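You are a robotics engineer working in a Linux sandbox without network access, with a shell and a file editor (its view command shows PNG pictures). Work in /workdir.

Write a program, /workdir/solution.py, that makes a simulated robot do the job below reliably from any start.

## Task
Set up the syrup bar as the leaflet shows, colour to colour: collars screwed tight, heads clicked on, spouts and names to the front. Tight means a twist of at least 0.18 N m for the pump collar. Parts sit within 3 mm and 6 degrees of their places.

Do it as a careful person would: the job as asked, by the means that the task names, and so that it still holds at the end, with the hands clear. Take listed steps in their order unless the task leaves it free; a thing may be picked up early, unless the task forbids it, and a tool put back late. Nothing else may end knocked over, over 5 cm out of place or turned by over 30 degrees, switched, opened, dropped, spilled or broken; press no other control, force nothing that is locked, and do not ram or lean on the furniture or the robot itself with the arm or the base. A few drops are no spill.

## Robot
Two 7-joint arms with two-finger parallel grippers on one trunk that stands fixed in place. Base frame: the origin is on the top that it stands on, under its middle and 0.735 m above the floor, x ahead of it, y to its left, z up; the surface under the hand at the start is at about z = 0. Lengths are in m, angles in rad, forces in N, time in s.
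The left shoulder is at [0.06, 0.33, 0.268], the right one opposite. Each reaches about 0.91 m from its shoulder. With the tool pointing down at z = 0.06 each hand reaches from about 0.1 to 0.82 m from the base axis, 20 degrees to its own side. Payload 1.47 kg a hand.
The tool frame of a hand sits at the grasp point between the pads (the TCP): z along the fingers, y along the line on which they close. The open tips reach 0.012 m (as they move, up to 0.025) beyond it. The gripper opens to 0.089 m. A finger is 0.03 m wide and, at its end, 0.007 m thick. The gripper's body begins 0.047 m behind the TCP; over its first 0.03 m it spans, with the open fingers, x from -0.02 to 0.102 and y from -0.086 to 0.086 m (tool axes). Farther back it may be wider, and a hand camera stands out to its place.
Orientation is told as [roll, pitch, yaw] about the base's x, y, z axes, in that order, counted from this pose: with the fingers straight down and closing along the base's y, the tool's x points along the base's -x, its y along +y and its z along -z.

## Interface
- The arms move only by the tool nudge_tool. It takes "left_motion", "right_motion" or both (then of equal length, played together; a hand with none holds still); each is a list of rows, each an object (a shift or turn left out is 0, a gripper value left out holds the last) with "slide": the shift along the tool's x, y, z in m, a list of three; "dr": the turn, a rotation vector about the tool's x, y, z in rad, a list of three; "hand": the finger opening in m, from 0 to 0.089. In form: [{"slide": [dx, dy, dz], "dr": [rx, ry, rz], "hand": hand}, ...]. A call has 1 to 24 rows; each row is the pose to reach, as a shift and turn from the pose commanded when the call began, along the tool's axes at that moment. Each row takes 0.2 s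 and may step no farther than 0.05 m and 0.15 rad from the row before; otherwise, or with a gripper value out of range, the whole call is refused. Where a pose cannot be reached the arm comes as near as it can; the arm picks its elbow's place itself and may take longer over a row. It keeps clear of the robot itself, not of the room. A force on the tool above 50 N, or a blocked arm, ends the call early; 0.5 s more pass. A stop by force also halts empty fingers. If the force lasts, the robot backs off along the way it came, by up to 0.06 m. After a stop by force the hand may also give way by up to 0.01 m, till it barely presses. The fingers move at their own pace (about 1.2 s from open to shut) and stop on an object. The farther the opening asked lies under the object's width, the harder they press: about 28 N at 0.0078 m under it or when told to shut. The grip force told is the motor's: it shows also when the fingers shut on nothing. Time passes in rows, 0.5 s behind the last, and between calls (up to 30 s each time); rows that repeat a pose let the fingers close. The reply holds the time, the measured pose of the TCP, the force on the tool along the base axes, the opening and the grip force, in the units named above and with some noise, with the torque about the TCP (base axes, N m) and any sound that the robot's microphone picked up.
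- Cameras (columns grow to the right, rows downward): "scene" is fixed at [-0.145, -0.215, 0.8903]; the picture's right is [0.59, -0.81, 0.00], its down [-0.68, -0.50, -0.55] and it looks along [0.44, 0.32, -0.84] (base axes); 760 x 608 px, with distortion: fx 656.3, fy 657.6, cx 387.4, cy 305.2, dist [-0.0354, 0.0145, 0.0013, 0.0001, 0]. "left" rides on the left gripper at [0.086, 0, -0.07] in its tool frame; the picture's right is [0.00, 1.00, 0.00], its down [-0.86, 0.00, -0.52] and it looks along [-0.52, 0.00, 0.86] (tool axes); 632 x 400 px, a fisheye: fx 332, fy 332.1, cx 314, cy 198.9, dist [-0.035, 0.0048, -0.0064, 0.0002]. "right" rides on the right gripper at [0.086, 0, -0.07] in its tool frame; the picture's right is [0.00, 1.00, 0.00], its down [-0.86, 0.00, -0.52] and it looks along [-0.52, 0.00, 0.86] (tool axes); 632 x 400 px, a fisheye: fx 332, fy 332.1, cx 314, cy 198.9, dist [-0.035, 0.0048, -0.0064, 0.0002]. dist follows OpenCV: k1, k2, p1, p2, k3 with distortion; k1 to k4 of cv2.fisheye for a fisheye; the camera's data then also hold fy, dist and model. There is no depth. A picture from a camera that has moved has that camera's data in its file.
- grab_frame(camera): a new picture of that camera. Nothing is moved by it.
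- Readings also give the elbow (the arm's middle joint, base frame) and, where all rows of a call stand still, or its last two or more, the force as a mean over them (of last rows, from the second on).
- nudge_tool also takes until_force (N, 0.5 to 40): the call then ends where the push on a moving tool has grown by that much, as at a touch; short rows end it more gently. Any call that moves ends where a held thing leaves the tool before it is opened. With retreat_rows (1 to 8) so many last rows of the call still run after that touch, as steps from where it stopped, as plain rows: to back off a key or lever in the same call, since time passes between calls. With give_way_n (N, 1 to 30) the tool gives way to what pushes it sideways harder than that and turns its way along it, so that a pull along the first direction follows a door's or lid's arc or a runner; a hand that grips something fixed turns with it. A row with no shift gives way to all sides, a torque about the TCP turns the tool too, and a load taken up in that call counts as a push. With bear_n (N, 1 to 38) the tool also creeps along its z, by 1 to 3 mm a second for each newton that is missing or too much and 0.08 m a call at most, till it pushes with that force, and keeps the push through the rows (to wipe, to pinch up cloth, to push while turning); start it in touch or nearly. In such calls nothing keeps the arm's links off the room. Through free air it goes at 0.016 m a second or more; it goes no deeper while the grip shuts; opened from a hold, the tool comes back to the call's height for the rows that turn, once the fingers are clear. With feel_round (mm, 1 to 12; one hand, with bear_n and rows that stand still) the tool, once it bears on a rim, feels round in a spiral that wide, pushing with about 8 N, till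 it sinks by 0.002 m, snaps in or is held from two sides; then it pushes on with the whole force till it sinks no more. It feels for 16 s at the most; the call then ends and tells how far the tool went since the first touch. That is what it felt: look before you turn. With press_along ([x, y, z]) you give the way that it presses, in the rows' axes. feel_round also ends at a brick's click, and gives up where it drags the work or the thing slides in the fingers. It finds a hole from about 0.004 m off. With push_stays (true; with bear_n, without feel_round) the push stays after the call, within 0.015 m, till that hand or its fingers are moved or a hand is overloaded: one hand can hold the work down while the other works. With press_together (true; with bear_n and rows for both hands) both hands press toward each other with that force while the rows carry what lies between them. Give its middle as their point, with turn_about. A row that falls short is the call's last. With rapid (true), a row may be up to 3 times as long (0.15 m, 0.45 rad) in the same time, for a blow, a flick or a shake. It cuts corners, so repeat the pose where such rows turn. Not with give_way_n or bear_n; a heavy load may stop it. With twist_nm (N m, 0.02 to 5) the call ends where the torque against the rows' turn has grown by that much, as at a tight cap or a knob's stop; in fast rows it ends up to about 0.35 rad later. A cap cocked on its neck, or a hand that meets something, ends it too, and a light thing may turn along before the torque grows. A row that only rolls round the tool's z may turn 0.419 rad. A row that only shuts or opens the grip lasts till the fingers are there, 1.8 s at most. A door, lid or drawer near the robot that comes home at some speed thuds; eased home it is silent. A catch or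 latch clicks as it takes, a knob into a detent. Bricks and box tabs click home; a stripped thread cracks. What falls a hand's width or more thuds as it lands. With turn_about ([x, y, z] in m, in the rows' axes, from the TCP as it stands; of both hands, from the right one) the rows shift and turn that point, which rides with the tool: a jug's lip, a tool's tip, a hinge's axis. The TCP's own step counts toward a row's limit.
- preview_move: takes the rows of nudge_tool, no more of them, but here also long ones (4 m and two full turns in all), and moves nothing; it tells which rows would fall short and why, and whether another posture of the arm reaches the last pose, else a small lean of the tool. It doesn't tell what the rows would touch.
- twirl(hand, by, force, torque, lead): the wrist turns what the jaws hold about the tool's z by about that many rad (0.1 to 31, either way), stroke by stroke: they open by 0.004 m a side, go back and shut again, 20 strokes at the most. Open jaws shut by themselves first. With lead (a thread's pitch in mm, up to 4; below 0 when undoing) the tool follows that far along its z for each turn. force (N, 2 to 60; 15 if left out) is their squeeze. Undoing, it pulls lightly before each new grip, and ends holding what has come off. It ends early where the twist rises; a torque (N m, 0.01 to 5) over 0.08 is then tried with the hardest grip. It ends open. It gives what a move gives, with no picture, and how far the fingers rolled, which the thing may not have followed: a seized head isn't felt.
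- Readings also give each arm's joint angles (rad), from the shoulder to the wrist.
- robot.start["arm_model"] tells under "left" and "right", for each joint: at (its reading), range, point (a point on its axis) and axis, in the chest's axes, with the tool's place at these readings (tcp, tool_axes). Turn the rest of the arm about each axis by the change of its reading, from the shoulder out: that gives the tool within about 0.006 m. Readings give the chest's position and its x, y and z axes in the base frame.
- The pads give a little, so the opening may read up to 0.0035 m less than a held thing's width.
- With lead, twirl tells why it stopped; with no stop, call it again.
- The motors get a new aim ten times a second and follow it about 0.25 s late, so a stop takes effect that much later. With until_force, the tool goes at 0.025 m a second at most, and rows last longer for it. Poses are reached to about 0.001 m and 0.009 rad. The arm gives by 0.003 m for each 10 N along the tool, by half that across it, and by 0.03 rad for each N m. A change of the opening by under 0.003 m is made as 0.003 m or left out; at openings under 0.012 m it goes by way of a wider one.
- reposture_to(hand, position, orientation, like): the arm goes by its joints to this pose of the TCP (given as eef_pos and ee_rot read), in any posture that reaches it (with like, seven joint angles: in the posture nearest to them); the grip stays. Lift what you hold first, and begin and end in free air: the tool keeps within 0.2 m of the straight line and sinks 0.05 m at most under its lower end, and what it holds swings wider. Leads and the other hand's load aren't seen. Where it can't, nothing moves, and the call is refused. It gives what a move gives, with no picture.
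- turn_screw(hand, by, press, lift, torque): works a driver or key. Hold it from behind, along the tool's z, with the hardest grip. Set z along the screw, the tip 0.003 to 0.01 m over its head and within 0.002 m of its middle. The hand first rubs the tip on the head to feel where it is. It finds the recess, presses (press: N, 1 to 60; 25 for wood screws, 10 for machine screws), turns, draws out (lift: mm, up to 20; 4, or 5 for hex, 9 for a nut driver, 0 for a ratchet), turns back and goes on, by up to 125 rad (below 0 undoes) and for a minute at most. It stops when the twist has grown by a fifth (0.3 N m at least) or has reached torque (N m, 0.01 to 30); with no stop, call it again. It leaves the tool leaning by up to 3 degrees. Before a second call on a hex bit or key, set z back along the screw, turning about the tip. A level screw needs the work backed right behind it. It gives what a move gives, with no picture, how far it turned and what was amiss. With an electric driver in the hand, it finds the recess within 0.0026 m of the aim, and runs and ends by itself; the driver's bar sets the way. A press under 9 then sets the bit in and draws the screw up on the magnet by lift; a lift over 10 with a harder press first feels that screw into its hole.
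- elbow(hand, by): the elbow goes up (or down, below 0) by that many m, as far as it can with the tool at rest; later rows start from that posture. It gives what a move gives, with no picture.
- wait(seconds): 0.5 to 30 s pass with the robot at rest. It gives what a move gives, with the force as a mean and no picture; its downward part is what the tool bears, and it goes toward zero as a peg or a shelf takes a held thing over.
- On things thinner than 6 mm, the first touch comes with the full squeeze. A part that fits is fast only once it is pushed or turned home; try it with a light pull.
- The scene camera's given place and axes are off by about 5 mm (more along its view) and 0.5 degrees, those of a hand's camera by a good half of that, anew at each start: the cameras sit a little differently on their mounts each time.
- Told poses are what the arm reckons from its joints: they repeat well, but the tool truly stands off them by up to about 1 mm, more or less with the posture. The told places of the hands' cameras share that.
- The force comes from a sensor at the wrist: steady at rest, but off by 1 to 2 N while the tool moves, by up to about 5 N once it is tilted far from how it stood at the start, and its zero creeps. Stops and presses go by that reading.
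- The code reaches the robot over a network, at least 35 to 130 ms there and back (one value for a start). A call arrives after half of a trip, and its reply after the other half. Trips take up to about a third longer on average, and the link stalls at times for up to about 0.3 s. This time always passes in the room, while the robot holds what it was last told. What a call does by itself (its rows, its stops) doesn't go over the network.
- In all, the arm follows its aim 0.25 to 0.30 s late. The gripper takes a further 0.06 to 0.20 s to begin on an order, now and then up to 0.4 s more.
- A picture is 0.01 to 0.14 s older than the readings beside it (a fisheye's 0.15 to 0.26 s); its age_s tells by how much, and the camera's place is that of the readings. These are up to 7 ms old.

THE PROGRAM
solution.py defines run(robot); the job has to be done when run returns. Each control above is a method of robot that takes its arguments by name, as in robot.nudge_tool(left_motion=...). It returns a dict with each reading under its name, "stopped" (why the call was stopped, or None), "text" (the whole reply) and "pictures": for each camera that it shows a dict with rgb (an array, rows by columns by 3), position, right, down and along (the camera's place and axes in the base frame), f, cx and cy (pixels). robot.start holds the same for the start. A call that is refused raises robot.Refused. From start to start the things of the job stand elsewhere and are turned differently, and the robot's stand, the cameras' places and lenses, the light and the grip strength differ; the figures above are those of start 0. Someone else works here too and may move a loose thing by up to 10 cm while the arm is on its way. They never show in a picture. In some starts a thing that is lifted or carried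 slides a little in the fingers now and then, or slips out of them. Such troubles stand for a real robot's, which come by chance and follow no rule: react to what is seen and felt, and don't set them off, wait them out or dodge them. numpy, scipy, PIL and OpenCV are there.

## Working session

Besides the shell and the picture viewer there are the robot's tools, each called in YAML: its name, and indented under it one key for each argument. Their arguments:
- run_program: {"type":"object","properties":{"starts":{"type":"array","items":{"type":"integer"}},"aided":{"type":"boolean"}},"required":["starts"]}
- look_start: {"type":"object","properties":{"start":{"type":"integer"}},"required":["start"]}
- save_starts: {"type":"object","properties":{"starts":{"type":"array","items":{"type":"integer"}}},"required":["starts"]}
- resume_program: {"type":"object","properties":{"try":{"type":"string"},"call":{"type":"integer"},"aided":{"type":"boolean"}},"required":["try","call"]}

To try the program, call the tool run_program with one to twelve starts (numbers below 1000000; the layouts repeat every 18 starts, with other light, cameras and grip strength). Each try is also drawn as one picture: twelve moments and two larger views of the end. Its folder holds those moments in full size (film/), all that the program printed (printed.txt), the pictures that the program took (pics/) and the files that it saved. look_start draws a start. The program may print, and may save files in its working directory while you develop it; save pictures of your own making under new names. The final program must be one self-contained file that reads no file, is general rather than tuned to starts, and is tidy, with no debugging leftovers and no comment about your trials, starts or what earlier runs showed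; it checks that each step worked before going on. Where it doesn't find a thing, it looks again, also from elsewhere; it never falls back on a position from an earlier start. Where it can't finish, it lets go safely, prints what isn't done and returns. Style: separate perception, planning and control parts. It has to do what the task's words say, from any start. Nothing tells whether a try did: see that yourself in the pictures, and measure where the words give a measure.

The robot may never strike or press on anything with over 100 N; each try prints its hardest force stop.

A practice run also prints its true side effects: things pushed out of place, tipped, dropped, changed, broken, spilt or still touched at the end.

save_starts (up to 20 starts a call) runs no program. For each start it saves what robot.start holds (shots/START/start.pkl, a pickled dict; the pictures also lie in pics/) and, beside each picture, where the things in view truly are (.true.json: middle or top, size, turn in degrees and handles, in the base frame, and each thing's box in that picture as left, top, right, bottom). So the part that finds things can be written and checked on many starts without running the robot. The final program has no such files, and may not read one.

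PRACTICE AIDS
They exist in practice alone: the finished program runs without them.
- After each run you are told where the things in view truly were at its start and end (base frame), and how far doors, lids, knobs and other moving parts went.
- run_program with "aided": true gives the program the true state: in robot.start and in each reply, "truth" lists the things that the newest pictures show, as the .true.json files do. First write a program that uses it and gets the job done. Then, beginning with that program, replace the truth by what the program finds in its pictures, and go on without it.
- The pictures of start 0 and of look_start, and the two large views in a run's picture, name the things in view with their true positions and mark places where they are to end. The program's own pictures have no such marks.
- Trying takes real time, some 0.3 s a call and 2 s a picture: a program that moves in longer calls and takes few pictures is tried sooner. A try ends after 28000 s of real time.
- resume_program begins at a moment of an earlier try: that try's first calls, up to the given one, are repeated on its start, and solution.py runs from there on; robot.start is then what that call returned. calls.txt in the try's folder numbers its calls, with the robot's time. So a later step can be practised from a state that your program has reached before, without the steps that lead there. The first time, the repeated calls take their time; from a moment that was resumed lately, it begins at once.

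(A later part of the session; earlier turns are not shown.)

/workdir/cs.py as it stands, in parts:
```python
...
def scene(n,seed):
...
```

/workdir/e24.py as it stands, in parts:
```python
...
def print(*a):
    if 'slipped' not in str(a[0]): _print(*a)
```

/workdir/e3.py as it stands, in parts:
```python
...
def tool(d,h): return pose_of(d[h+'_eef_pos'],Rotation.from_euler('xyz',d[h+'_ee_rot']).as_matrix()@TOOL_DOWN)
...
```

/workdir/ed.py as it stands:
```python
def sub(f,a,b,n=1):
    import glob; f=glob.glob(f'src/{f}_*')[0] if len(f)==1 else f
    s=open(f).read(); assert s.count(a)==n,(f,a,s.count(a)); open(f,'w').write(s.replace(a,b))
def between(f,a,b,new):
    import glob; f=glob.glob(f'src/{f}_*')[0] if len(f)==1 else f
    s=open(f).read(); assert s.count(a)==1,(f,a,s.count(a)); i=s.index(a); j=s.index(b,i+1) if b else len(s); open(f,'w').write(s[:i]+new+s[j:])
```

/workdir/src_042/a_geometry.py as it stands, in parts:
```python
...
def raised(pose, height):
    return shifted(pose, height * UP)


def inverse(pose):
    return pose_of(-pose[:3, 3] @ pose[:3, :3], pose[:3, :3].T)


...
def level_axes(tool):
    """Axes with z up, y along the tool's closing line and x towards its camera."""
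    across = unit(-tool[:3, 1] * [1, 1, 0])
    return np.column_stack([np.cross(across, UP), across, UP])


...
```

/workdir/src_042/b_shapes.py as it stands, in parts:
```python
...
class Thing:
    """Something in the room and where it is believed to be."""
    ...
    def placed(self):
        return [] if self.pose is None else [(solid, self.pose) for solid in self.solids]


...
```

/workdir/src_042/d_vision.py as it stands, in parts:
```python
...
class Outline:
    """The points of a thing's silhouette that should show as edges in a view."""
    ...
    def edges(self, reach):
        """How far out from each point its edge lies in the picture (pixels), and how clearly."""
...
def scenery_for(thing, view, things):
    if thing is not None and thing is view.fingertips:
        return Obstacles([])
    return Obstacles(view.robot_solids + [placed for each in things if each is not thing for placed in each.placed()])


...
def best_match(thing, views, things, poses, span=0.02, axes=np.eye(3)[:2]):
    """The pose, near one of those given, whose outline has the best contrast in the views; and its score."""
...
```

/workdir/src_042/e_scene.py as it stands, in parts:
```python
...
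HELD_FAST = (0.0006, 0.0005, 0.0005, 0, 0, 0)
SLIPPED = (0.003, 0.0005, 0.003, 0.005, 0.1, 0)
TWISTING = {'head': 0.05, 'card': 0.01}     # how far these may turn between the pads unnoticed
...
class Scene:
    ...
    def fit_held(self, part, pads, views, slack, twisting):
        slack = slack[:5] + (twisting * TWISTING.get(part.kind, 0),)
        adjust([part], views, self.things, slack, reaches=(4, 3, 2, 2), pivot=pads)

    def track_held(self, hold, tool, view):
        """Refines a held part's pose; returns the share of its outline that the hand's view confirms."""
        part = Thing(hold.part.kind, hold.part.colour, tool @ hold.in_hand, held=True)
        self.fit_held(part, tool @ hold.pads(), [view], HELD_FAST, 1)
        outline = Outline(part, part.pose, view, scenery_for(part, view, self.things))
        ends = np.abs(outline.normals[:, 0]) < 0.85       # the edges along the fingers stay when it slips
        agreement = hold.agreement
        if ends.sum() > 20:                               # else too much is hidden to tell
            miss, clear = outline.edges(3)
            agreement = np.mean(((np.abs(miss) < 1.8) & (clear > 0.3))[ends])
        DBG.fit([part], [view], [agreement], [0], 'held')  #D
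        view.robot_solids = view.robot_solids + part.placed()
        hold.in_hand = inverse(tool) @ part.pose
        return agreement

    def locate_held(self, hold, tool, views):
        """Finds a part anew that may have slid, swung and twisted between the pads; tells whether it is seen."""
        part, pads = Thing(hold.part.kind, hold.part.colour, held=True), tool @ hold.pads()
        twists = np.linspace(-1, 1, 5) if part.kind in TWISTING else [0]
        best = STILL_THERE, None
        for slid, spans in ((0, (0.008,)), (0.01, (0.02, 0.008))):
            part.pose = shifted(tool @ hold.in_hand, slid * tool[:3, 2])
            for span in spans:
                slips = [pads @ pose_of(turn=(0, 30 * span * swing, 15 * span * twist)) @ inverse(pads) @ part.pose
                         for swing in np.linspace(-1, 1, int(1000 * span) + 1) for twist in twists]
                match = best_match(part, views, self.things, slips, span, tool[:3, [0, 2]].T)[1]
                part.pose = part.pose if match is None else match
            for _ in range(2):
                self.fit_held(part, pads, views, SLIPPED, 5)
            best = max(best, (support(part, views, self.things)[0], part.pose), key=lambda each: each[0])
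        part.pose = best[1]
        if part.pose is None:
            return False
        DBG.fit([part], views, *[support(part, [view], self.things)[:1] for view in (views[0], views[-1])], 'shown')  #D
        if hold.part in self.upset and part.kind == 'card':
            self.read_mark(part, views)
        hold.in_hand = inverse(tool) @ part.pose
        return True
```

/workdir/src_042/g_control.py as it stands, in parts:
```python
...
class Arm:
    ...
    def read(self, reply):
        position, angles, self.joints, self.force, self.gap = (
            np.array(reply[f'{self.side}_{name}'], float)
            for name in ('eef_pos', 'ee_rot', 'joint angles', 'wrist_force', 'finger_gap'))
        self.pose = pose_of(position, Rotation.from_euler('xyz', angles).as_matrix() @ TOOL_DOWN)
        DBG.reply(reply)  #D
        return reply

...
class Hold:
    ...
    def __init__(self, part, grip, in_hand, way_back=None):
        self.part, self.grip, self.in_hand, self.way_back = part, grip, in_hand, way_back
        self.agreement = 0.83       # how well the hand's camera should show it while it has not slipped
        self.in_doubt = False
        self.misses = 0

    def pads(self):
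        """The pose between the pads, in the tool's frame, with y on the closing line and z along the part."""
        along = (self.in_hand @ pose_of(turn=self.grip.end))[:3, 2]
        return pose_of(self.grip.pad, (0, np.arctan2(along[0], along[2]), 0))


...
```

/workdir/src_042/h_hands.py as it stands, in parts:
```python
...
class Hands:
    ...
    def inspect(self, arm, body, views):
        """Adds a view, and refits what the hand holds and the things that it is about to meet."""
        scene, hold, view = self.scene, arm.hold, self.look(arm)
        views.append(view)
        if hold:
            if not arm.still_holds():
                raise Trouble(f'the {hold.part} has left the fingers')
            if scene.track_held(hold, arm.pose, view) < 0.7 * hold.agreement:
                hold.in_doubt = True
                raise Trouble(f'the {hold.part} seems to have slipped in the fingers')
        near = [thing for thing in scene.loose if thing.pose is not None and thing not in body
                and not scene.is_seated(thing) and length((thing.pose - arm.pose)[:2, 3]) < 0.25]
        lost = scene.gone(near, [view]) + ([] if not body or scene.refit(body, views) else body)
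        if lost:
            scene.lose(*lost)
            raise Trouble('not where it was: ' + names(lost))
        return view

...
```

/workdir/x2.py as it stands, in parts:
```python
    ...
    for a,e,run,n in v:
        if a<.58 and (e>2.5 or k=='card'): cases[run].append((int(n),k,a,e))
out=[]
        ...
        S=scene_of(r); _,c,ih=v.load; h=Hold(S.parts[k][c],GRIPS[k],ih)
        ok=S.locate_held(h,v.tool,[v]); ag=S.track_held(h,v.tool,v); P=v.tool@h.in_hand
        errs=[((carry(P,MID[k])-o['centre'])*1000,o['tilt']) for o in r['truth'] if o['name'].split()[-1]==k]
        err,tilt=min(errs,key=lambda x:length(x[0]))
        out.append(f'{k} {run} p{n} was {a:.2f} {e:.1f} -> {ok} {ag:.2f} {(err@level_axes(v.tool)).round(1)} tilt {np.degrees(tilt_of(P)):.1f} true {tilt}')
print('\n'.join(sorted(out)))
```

```bash
cd /workdir && sed -n '/^def best_match/,/^def find_wall/p' src/d_vision.py; python3 - <<'E'
s=open('x2.py').read()
s=s.replace("ok=S.locate_held(h,v.tool,[v]); ag=","P0=v.tool@ih; t=Thing(k,c,P0,held=True); m=best_match(t,[v],S.things,[P0],0.016,v.tool[:3,[0,2]].T)[1]; ok=m is not None; t.pose=m if ok else P0; S.fit_held(t,v.tool@h.pads(),[v],(.003,.0005,.003,0,0,0),1); h.in_hand=inverse(v.tool)@t.pose; ok=((t.pose-P0)[:3,3]*1000@level_axes(v.tool)).round(); ag=")
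s=s.replace("if a<.58 and (e>2.5 or k=='card')","if a<(.46 if k in ('pump','bottle') else .58) and (e>2.5 or k!='bottle')")
open('x2.py','w').write(s)
E
python3 x2.py | sed -n '28,200p' | sed 's/_start/ /; s/  */ /g'
```

```text
def best_match(thing, views, things, poses, span=0.02, axes=np.eye(3)[:2]):
    """The pose, near one of those given, whose outline has the best contrast in the views; and its score."""
    steps = np.linspace(-span, span, 17)
    shifts = np.stack(np.meshgrid(steps, steps, indexing='ij'), -1).reshape(-1, 2) @ axes
    sceneries = [scenery_for(thing, view, things) for view in views]
    best = 0.0, None
    for pose in poses:
        total, seen = np.zeros((17, 17)), 0.0
        for view, scenery in zip(views, sceneries):
            if not view.shows(view.project(carry(pose, thing.solids[0].corners))).any():
                continue
            scale = view.focal[0] / apart(view.pose, pose)
            outline = Outline(thing, pose, view, scenery, max(3.0, span * scale / 4))
            if len(outline.points):
                pixels = outline.pixels[:, None] + (outline.slopes @ shifts.T).transpose(0, 2, 1)
                score = outline.contrast(pixels, max(2.0, span * scale / 8)).sum(0).reshape(17, 17) / outline.whole
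                total += 0.8 * cv2.dilate(score, np.ones((3, 3))) + 0.2 * score
                seen += len(outline.points) / outline.whole
        total *= 1 - 0.1 * length(shifts).reshape(17, 17) / span
        if total.max() / (seen + 0.3) > best[0]:
            best = total.max() / (seen + 0.3), shifted(pose, shifts[total.argmax()])
    return best


def find_wall(views, things, facing):
bottle 023 121 p29 was 0.14 4.1 -> [ 0. -0. -4.] 0.90 [ 0.9 0.1 -0.2] tilt 0.2 true 0
bottle 023 151 p34 was 0.07 5.3 -> [-0. 0. -4.] 0.79 [-0.7 0.2 0.9] tilt 0.2 true 2
bottle 023 165 p23 was 0.03 15.5 -> [ -0. -0. -16.] 0.88 [-0.3 -0.3 -0.2] tilt 0.1 true 1
bottle 023 168 p23 was 0.04 14.7 -> [ -0. -0. -16.] 0.82 [-1.1 -0.3 -0.9] tilt 0.2 true 0
bottle 023 170 p17 was 0.11 15.2 -> [ -1. 0. -15.] 0.62 [0.2 0.4 0.2] tilt 0.2 true 1
bottle 023 174 p23 was 0.08 15.8 -> [ 1. -0. -16.] 0.73 [ 0. 0.2 -0.1] tilt 0.2 true 0
bottle 023 176 p28 was 0.08 31.1 -> [ -3. 0. -16.] 0.05 [-0.4 0.4 15.4] tilt 0.1 true 0
bottle 023 177 p17 was 0.10 17.4 -> [ -0. -0. -17.] 0.77 [-0.3 0.1 0.3] tilt 0.1 true 0
bottle 028 187 p29 was 0.06 4.8 -> [-0. 0. -5.] 0.81 [-0.8 0. 0.1] tilt 0.2 true 1
bottle 028 188 p30 was 0.00 3.3 -> [-0. 0. -3.] 0.83 [-0.3 -0.4 0.7] tilt 0.1 true 1
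bottle 028 197 p28 was 0.06 6.7 -> [-0. -0. -5.] 0.89 [-1.3 0. 1.1] tilt 0.2 true 1
bottle 028 197 p39 was 0.07 3.8 -> [ 0. -0. -5.] 0.73 [-0.3 0.1 -1. ] tilt 0.3 true 0
bottle 037 54 p22 was 0.11 30.1 -> [ -2. 0. -16.] 0.03 [-0.5 0.5 13.9] tilt 0.2 true 0
bottle 037 59 p23 was 0.07 5.9 -> [-0. 0. -7.] 0.82 [-0.4 0.1 -1. ] tilt 0.1 true 0
bottle 037 59 p28 was 0.15 5.3 -> [-0. 0. -7.] 0.85 [-1.9 -0. -2.2] tilt 0.0 true 1
card 023 121 p145 was 0.04 5.8 -> [ 2. -0. -6.] 0.76 [ 0.9 -0.2 -0.1] tilt 0.2 true 0
card 023 162 p111 was 0.47 1.7 -> [-1. -0. -2.] 0.61 [-1.3 -0.1 0. ] tilt 0.1 true 2
card 023 165 p121 was 0.27 7.1 -> [-1. 0. -7.] 0.99 [-2.6 -0.3 -0.5] tilt 0.2 true 2
card 023 168 p117 was 0.11 7.7 -> [-1. 0. -8.] 1.00 [-1.3 0.1 0.1] tilt 0.2 true 0
card 023 170 p155 was 0.00 8.3 -> [ 0. -0. -8.] 0.63 [-0.5 0.3 0.8] tilt 0.4 true 2
card 023 174 p114 was 0.20 8.6 -> [ 2. 0. -8.] 0.66 [-1.2 -0.1 -0.1] tilt 0.2 true 1
card 023 177 p141 was 0.06 3.5 -> [ 0. 0. -3.] 0.94 [-0.3 0.5 0.8] tilt 0.1 true 0
card 023 177 p151 was 0.01 5.2 -> [-1. 0. -5.] 0.64 [ 0.4 -0.1 -0.2] tilt 0.1 true 0
card 023 177 p162 was 0.00 8.5 -> [-2. -0. -8.] 0.52 [ 0.1 -0.5 0.1] tilt 0.1 true 0
card 028 180 p150 was 0.08 11.1 -> [ 1. -0. -11.] 0.86 [ 0.7 -0.8 -0.1] tilt 0.2 true 1
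card 028 181 p121 was 0.57 1.2 -> [-7. -0. -1.] 1.00 [-5.9 -0.2 -0.8] tilt 0.0 true 5
card 028 188 p143 was 0.44 1.7 -> [-2. -0. 0.] 0.85 [-0.1 0.1 0.1] tilt 0.1 true 0
card 028 193 p162 was 0.01 3.1 -> [-1. 0. -3.] 1.00 [-0.9 -0.7 -0.2] tilt 0.3 true 0
card 028 197 p132 was 0.04 4.8 -> [-2. -0. -4.] 0.80 [-0.4 0.3 0.7] tilt 0.2 true 2
card 029 26 p32 was 0.38 0.2 -> [-1. -0. 1.] 0.88 [-0.6 -0.2 0.5] tilt 0.6 true 0
card 029 31 p40 was 0.06 6.8 -> [-1. 0. -7.] 0.98 [-1. -0.9 -0.2] tilt 0.5 true 1
card 037 48 p201 was 0.57 0.4 -> [-0. -0. -0.] 0.59 [ 0.3 -0.1 -0. ] tilt 0.2 true 1
card 037 48 p217 was 0.20 3.7 -> [-5. -0. 1.] 0.80 [-1. 0.2 1.1] tilt 0.1 true 6
card 037 48 p227 was 0.09 6.9 -> [-0. -0. -7.] 1.00 [ 0.3 0. -0. ] tilt 0.2 true 2
card 037 51 p215 was 0.39 2.6 -> [-4. -0. 1.] 0.50 [-1.3 0.2 1.4] tilt 0.4 true 6
card 037 56 p208 was 0.50 1.3 -> [-2. -0. -1.] 1.00 [-1. -0.5 -0.1] tilt 0.1 true 0
card 037 58 p190 was 0.53 1.0 -> [0. 0. 0.] 0.80 [ 0.2 0.2 -0.1] tilt 0.2 true 3
card 037 58 p191 was 0.49 1.0 -> [ 1. -0. 0.] 0.51 [ 0.8 0.8 -0.1] tilt 0.1 true 4
card 037 58 p192 was 0.57 1.0 -> [-1. 0. -1.] 0.63 [-0.3 0.1 -1.6] tilt 0.1 true 4
collar 023 121 p67 was 0.00 3.6 -> [ 0. -0. 4.] 1.00 [-0.4 -0.2 0.3] tilt 0.2 true 1
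collar 023 121 p70 was 0.54 5.8 -> [ 0. -0. 4.] 1.00 [0.1 0. 0.3] tilt 0.2 true 0
collar 023 121 p71 was 0.47 6.0 -> [ 5. -0. 3.] 0.88 [-0. 0. 1.] tilt 0.2 true 3
collar 023 131 p69 was 0.00 4.4 -> [-1. 0. 4.] 1.00 [-0.6 -0. -0.3] tilt 0.2 true 0
collar 023 131 p72 was 0.54 9.8 -> [ 0. -0. 4.] 1.00 [-0.6 0.1 0.3] tilt 0.4 true 0
collar 023 131 p73 was 0.52 9.9 -> [2. 0. 1.] 0.54 [-6.9 0.6 -3.3] tilt 0.1 true 3
collar 023 165 p78 was 0.03 10.6 -> [ -0. 0. -11.] 1.00 [-1.1 0.2 0.1] tilt 0.2 true 0
collar 023 168 p67 was 0.05 10.4 -> [ -1. 0. -11.] 1.00 [-0.2 0. -0.2] tilt 0.1 true 1
collar 023 170 p69 was 0.07 10.7 -> [ -0. -0. -11.] 1.00 [-1.6 0.8 -0.2] tilt 0.1 true 0
collar 023 174 p61 was 0.03 10.1 -> [ 0. -0. -10.] 0.97 [-0.3 -0.1 -0. ] tilt 0.2 true 0
collar 023 177 p75 was 0.15 10.6 -> [ -1. 0. -12.] 0.97 [-1.2 -0.3 -0.9] tilt 0.3 true 0
collar 023 177 p88 was 0.09 8.5 -> [-0. -0. -7.] 0.90 [ 0.3 -0.4 1.7] tilt 0.2 true 7
collar 027 9 p189 was 0.57 2.4 -> [-3. 0. -2.] 1.00 [-2.1 0.9 -0.1] tilt 0.1 true 3
collar 027 9 p190 was 0.52 1.9 -> [-2. 0. -2.] 1.00 [-1.9 0.5 -0.5] tilt 0.1 true 3
collar 028 188 p73 was 0.00 3.7 -> [-0. -0. 3.] 1.00 [-0.4 -1.1 -0.8] tilt 0.2 true 0
collar 028 197 p71 was 0.15 3.6 -> [-0. -0. 3.] 1.00 [-1. -0.1 -0.1] tilt 0.2 true 0
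collar 028 197 p87 was 0.33 7.5 -> [ 4. -0. 7.] 0.98 [0. 0.2 0.9] tilt 0.2 true 2
head 023 165 p109 was 0.07 10.0 -> [ 0. 0. -10.] 0.90 [-0.1 0.1 0.3] tilt 0.2 true 0
head 023 168 p99 was 0.12 9.7 -> [ 1. -0. -9.] 0.81 [0.3 0.1 0.7] tilt 0.1 true 0
head 023 170 p112 was 0.54 2.7 -> [1. 0. 2.] 0.49 [-0.1 -0.1 -0.9] tilt 0.2 true 9
head 023 170 p113 was 0.54 3.0 -> [2. 0. 4.] 0.53 [1.3 0.7 1.6] tilt 0.3 true 11
head 023 170 p114 was 0.49 3.2 -> [1. 0. 2.] 0.44 [-0.8 0.3 -1.2] tilt 0.3 true 10
head 023 174 p103 was 0.19 9.6 -> [ 1. -0. -9.] 0.86 [-0.3 -0.7 0.5] tilt 0.0 true 0
head 023 177 p121 was 0.29 10.3 -> [ -0. 0. -10.] 0.86 [-0.5 0.5 0.7] tilt 0.2 true 0
head 037 49 p193 was 0.57 0.7 -> [-0. -0. -1.] 0.67 [ 0.1 0.2 -1.1] tilt 0.1 true 0
pump 023 151 p61 was 0.37 0.9 -> [ -8. -0. -13.] 0.39 [ -7.8 0.8 -13.4] tilt 0.1 true 0
pump 023 162 p40 was 0.44 1.0 -> [-8. 0. 8.] 0.08 [-8. -0.5 7. ] tilt 0.0 true 0
pump 023 162 p45 was 0.43 0.2 -> [-10. 0. 14.] 0.11 [-10.2 -0.2 14.3] tilt 0.2 true 0
pump 023 165 p56 was 0.12 22.8 -> [ 9. 0. -6.] 0.56 [ 8.4 0.2 16.9] tilt 0.2 true 0
pump 023 168 p46 was 0.45 1.4 -> [-5. 0. 1.] 0.08 [-3.9 0.2 2.4] tilt 0.3 true 1
pump 023 168 p51 was 0.28 23.1 -> [13. -0. 4.] 0.41 [13.5 -0.1 27.2] tilt 0.2 true 0
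pump 023 170 p42 was 0.20 22.3 -> [ 3. -0. -8.] 0.38 [ 3.2 0.1 14.5] tilt 0.2 true 0
pump 023 174 p51 was 0.20 23.7 -> [ 5. -0. -8.] 0.49 [ 4.2 -0.5 15.8] tilt 0.2 true 0
pump 023 177 p39 was 0.21 22.5 -> [ 3. 0. -10.] 0.39 [ 3.6 0.2 12.2] tilt 0.1 true 1
pump 023 177 p65 was 0.31 3.0 -> [ -7. 0. -11.] 0.30 [-6.2 -0.4 -8.2] tilt 0.3 true 0
pump 023 179 p41 was 0.37 1.0 -> [-7. -0. 10.] 0.12 [-7. 0.7 9.8] tilt 0.3 true 0
pump 027 6 p68 was 0.44 1.0 -> [-17. 0. 8.] 0.10 [-12.7 -0.5 9.5] tilt 0.1 true 5
pump 028 188 p47 was 0.35 4.2 -> [ 1. 0. -2.] 0.67 [ 2. -0.4 2.4] tilt 0.1 true 0
pump 028 188 p57 was 0.37 1.3 -> [-2. -0. -0.] 0.85 [-0.8 -0.2 0.1] tilt 0.3 true 0
pump 028 193 p58 was 0.42 1.9 -> [ 1. -0. -1.] 0.92 [ 0.6 -0.5 0.7] tilt 0.2 true 1
pump 028 194 p45 was 0.45 0.9 -> [-1. 0. -1.] 0.46 [ 0.1 -0.2 -0.3] tilt 0.2 true 0
pump 028 197 p49 was 0.38 0.8 -> [-1. -0. -0.] 0.61 [-0.4 0.2 -0.4] tilt 0.1 true 1
pump 029 21 p23 was 0.45 0.9 -> [-9. -0. 5.] 0.20 [-9.3 0.2 4.8] tilt 0.2 true 0
pump 037 48 p80 was 0.43 2.6 -> [ 1. -0. -1.] 0.81 [0.3 0. 1.2] tilt 0.2 true 0
pump 037 49 p36 was 0.29 4.6 -> [-0. -0. -3.] 0.65 [ 0.9 -0.1 1.6] tilt 0.3 true 0
pump 037 49 p63 was 0.14 30.3 -> [ 19. 0. -10.] 0.15 [ -9.3 0.8 -20. ] tilt 0.1 true 41
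pump 037 49 p66 was 0.45 1.4 -> [ 20. 0. -10.] 0.20 [ -8. 0.4 -20.5] tilt 0.0 true 41
pump 037 51 p76 was 0.44 0.7 -> [ -9. -0. -11.] 0.38 [ -8.5 -0.1 -10.4] tilt 0.1 true 0
pump 037 52 p105 was 0.45 0.4 -> [-3. 0. -5.] 0.49 [-2.5 0.3 -5. ] tilt 0.2 true 0
pump 037 54 p68 was 0.42 0.7 -> [-15. -0. 7.] 0.35 [-13.8 -0.3 6.2] tilt 0.4 true 0
pump 037 59 p73 was 0.19 12.7 -> [12. 0. 8.] 0.21 [-0.3 -0.9 6. ] tilt 0.2 true 17
pump 037 59 p76 was 0.37 1.7 -> [-6. -0. 4.] 0.10 [-17.5 -0.7 2.7] tilt 0.3 true 17
pump 037 59 p77 was 0.28 1.5 -> [-6. -0. 15.] 0.13 [-6.4 -1.2 16.5] tilt 0.1 true 2
```

```bash
cd /workdir && python3 - <<'E'
from ed import *
between('e','    def track_held(','    def locate_held(','''    def confirm_held(self, hold, tool, view, slid):
        """The share of the outline that the hand's view confirms for a part slid down about this far; and the part."""
        part = Thing(hold.part.kind, hold.part.colour, raised(tool @ hold.in_hand, -slid), held=True)
        self.fit_held(part, tool @ hold.pads(), [view], SLID_DOWN if slid else HELD_FAST, 1)
        outline = Outline(part, part.pose, view, scenery_for(part, view, self.things))
        ends = np.abs(outline.normals[:, 0]) < 0.85       # the edges along the fingers stay when it slips
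        if ends.sum() < 20:                               # too much is hidden to tell
            return 0.0 if slid else hold.agreement, part
        miss, clear = outline.edges(3)
        return np.mean(((np.abs(miss) < 1.8) & (clear > 0.3))[ends]), part

    def track_held(self, hold, tool, view):
        """Refines a held part's pose, also where it has plainly slid down; returns how well the view confirms it."""
        agreement, part = self.confirm_held(hold, tool, view, 0)
        if hold.doubts(agreement) and part.kind != 'pump':      # from one side, a pump's swing looks like a slide
            slides = [self.confirm_held(hold, tool, view, slid) for slid in np.arange(0.003, 0.019, 0.002)]
            plain = [each for each in slides if each[0] > 0.72]
            agreement, part = max(plain, key=lambda each: each[0], default=(agreement, part))
            DBG.say('   slid', np.round([each[0] for each in slides], 2))  #D
        DBG.fit([part], [view], [agreement], [0], 'held')  #D
        view.robot_solids = view.robot_solids + part.placed()
        hold.in_hand = inverse(tool) @ part.pose
        return agreement

''')
sub('e',"SLIPPED = (","SLID_DOWN = (0.0006, 0.0005, 0.002, 0, 0.01, 0)\nSLIPPED = (")
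sub('g','''        self.agreement = 0.83       # how well the hand's camera should show it while it has not slipped
''','''        # How well the hand's camera should show it while it has not slipped; clear parts have fainter edges.
        self.agreement = 0.66 if part.kind in ('bottle', 'pump') else 0.83
''')
sub('g','''    def pads(self):''','''    def doubts(self, agreement):
        return agreement < 0.7 * self.agreement

    def pads(self):''')
sub('h',"if scene.track_held(hold, arm.pose, view) < 0.7 * hold.agreement:","if hold.doubts(scene.track_held(hold, arm.pose, view)):")
s=open('x2.py').read()
i=s.index("P0=v.tool@ih;"); j=s.index("ag=S.track")
s=s[:i]+"P0=v.tool@ih; ok=''; "+s[j:]
s=s.replace("and (e>2.5 or k!='bottle')","and k!='pump'").replace("out.append(f","h.doubts(ag) and print('doubt',k,round(e,1),end='; ') or h.doubts(ag) or out.append(f")
open('x2.py','w').write(s)
E
python3 x2.py | sed -n '28,200p' | sed 's/_start/ /; s/  */ /g'
```

```text
doubt collar 3.6; doubt collar 5.8; doubt collar 6.0; doubt bottle 15.2; doubt head 2.7; doubt head 3.0; doubt head 3.2; doubt card 8.3; doubt bottle 31.1; doubt card 5.2; doubt card 8.5; doubt collar 3.7; doubt card 1.7; doubt collar 3.6; doubt collar 7.5; doubt card 4.8; doubt bottle 1.9; doubt card 0.4; doubt card 2.6; doubt bottle 30.1; doubt collar 4.4; doubt collar 9.8; doubt collar 9.9; doubt collar 2.4; doubt card 1.7; doubt card 1.2; doubt card 1.3; doubt card 1.0; bottle 023 121 p29 was 0.14 4.1 -> 0.93 [ 0.7 0. -0.2] tilt 0.0 true 0
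bottle 023 151 p34 was 0.07 5.3 -> 0.90 [-0.8 0.2 -0.1] tilt 0.4 true 2
bottle 023 165 p23 was 0.03 15.5 -> 0.90 [-0.2 -0.2 -0.2] tilt 0.1 true 1
bottle 023 168 p23 was 0.04 14.7 -> 0.79 [-1. -0.2 -0.9] tilt 0.2 true 0
bottle 023 174 p23 was 0.08 15.8 -> 0.76 [-0.9 0.3 -1. ] tilt 0.3 true 0
bottle 023 177 p17 was 0.10 17.4 -> 0.83 [0. 0.2 0.5] tilt 0.2 true 0
bottle 027 12 p147 was 0.19 1.6 -> 0.94 [-1.6 -0.5 -2.6] tilt 0.1 true 0
bottle 027 12 p152 was 0.18 0.5 -> 0.66 [-0.3 -0.1 0.4] tilt 0.2 true 2
bottle 027 15 p39 was 0.25 1.5 -> 0.64 [-0. -0.6 0.5] tilt 0.3 true 1
bottle 028 187 p29 was 0.06 4.8 -> 0.86 [-0.7 0. 0.3] tilt 0.2 true 1
bottle 028 187 p34 was 0.22 1.6 -> 0.66 [-0.3 0.6 1.5] tilt 0.1 true 0
bottle 028 188 p30 was 0.00 3.3 -> 0.66 [-0.3 -0.4 3.3] tilt 0.1 true 1
bottle 028 197 p28 was 0.06 6.7 -> 0.89 [-1.4 0.1 0.8] tilt 0.2 true 1
bottle 028 197 p39 was 0.07 3.8 -> 0.76 [-0.5 0.2 -1.9] tilt 0.3 true 0
bottle 037 48 p44 was 0.34 0.6 -> 0.83 [-0.5 -0.1 -2.2] tilt 0.2 true 0
bottle 037 51 p53 was 0.09 1.1 -> 0.66 [-0.5 -0.3 1. ] tilt 0.2 true 0
bottle 037 53 p44 was 0.00 0.4 -> 0.66 [-0.2 -0. 0.3] tilt 0.3 true 0
bottle 037 53 p49 was 0.00 0.5 -> 0.66 [ 0.1 -0.1 0.5] tilt 0.1 true 0
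bottle 037 53 p54 was 0.00 1.4 -> 0.66 [0.3 0.2 1.3] tilt 0.1 true 1
bottle 037 59 p23 was 0.07 5.9 -> 0.84 [-0.3 0. -1.1] tilt 0.2 true 0
bottle 037 59 p28 was 0.15 5.3 -> 0.85 [-1.9 -0.1 -2.1] tilt 0.2 true 1
bottle 037 59 p31 was 0.35 1.2 -> 0.82 [-1.1 0. -0.6] tilt 0.1 true 1
card 023 121 p145 was 0.04 5.8 -> 0.88 [-0.5 -0.1 0.7] tilt 0.3 true 0
card 023 165 p121 was 0.27 7.1 -> 0.97 [-1.7 -0.3 -0.3] tilt 0.3 true 2
card 023 168 p117 was 0.11 7.7 -> 1.00 [-0.7 0. 0.2] tilt 0.1 true 0
card 023 174 p114 was 0.20 8.6 -> 1.00 [-2.8 0. -0.4] tilt 0.3 true 1
card 023 177 p141 was 0.06 3.5 -> 0.94 [-0.3 0.5 0.8] tilt 0.1 true 0
card 028 180 p150 was 0.08 11.1 -> 0.93 [-0.2 -0.7 -0.3] tilt 0.1 true 1
card 028 193 p162 was 0.01 3.1 -> 1.00 [ 0. -0.6 0. ] tilt 0.2 true 0
card 029 26 p32 was 0.38 0.2 -> 0.76 [ 0.2 -0. -8.3] tilt 0.6 true 0
card 029 31 p40 was 0.06 6.8 -> 0.98 [-0.6 -0.9 -0. ] tilt 0.7 true 1
card 037 48 p217 was 0.20 3.7 -> 0.78 [ 3.7 0.8 -5.7] tilt 0.1 true 6
card 037 48 p227 was 0.09 6.9 -> 1.00 [0.4 0. 0. ] tilt 0.2 true 2
card 037 58 p190 was 0.53 1.0 -> 0.74 [-0.1 0. -0.3] tilt 0.2 true 3
card 037 58 p192 was 0.57 1.0 -> 0.78 [ 0.3 0. -5.5] tilt 0.1 true 4
collar 023 165 p78 was 0.03 10.6 -> 1.00 [-0.7 0.2 0.6] tilt 0.1 true 0
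collar 023 168 p67 was 0.05 10.4 -> 1.00 [ 1. -0.1 1.1] tilt 0.2 true 1
collar 023 170 p69 was 0.07 10.7 -> 1.00 [-1.4 0.8 -0. ] tilt 0.1 true 0
collar 023 174 p61 was 0.03 10.1 -> 0.97 [-0.2 -0.1 0.1] tilt 0.1 true 0
collar 023 177 p75 was 0.15 10.6 -> 0.97 [-0.3 -0.3 -0.1] tilt 0.3 true 0
collar 023 177 p88 was 0.09 8.5 -> 0.94 [ 0.3 -0.3 1.6] tilt 0.3 true 7
collar 027 9 p190 was 0.52 1.9 -> 1.00 [-0.3 0.4 0.5] tilt 0.1 true 3
head 023 165 p109 was 0.07 10.0 -> 0.98 [-0.8 0.1 -0.4] tilt 0.2 true 0
head 023 168 p99 was 0.12 9.7 -> 0.96 [-1.3 0.3 -1.6] tilt 0.2 true 0
head 023 174 p103 was 0.19 9.6 -> 1.00 [-1.7 -0.5 -1.5] tilt 0.1 true 0
head 023 177 p121 was 0.29 10.3 -> 0.86 [-0.3 0.4 0.9] tilt 0.1 true 0
head 037 49 p193 was 0.57 0.7 -> 0.73 [ 0. 0.1 -1.8] tilt 0.1 true 0
```

```bash
cd /workdir && cmp solution.py solution_042.txt && echo same && wc -l solution.py && ls src src_042 && diff -r src src_042 | head -150
```

```text
same
2402 solution.py
src:
a_geometry.py
b_shapes.py
c_arm.py
d_vision.py
e_scene.py
f_planning.py
fa_rescue.py
g_control.py
h_hands.py
i_job.py

src_042:
a_geometry.py
b_shapes.py
c_arm.py
d_vision.py
e_scene.py
f_planning.py
fa_rescue.py
g_control.py
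h_hands.py
i_job.py
diff -r src/e_scene.py src_042/e_scene.py
32d31
< SLID_DOWN = (0.0006, 0.0005, 0.002, 0, 0.01, 0)
258,261c257,260
<     def confirm_held(self, hold, tool, view, slid):
<         """The share of the outline that the hand's view confirms for a part slid down about this far; and the part."""
<         part = Thing(hold.part.kind, hold.part.colour, raised(tool @ hold.in_hand, -slid), held=True)
<         self.fit_held(part, tool @ hold.pads(), [view], SLID_DOWN if slid else HELD_FAST, 1)
---
>     def track_held(self, hold, tool, view):
>         """Refines a held part's pose; returns the share of its outline that the hand's view confirms."""
>         part = Thing(hold.part.kind, hold.part.colour, tool @ hold.in_hand, held=True)
>         self.fit_held(part, tool @ hold.pads(), [view], HELD_FAST, 1)
264,276c263,266
<         if ends.sum() < 20:                               # too much is hidden to tell
<             return 0.0 if slid else hold.agreement, part
<         miss, clear = outline.edges(3)
<         return np.mean(((np.abs(miss) < 1.8) & (clear > 0.3))[ends]), part
< 
<     def track_held(self, hold, tool, view):
<         """Refines a held part's pose, also where it has plainly slid down; returns how well the view confirms it."""
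<         agreement, part = self.confirm_held(hold, tool, view, 0)
<         if hold.doubts(agreement) and part.kind != 'pump':      # from one side, a pump's swing looks like a slide
<             slides = [self.confirm_held(hold, tool, view, slid) for slid in np.arange(0.003, 0.019, 0.002)]
<             plain = [each for each in slides if each[0] > 0.72]
<             agreement, part = max(plain, key=lambda each: each[0], default=(agreement, part))
<             DBG.say('   slid', np.round([each[0] for each in slides], 2))  #D
---
>         agreement = hold.agreement
>         if ends.sum() > 20:                               # else too much is hidden to tell
>             miss, clear = outline.edges(3)
>             agreement = np.mean(((np.abs(miss) < 1.8) & (clear > 0.3))[ends])
diff -r src/g_control.py src_042/g_control.py
136,137c136
<         # How well the hand's camera should show it while it has not slipped; clear parts have fainter edges.
<         self.agreement = 0.66 if part.kind in ('bottle', 'pump') else 0.83
---
>         self.agreement = 0.83       # how well the hand's camera should show it while it has not slipped
140,142d138
< 
<     def doubts(self, agreement):
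<         return agreement < 0.7 * self.agreement
diff -r src/h_hands.py src_042/h_hands.py
166c166
<             if hold.doubts(scene.track_held(hold, arm.pose, view)):
---
>             if scene.track_held(hold, arm.pose, view) < 0.7 * hold.agreement:
```

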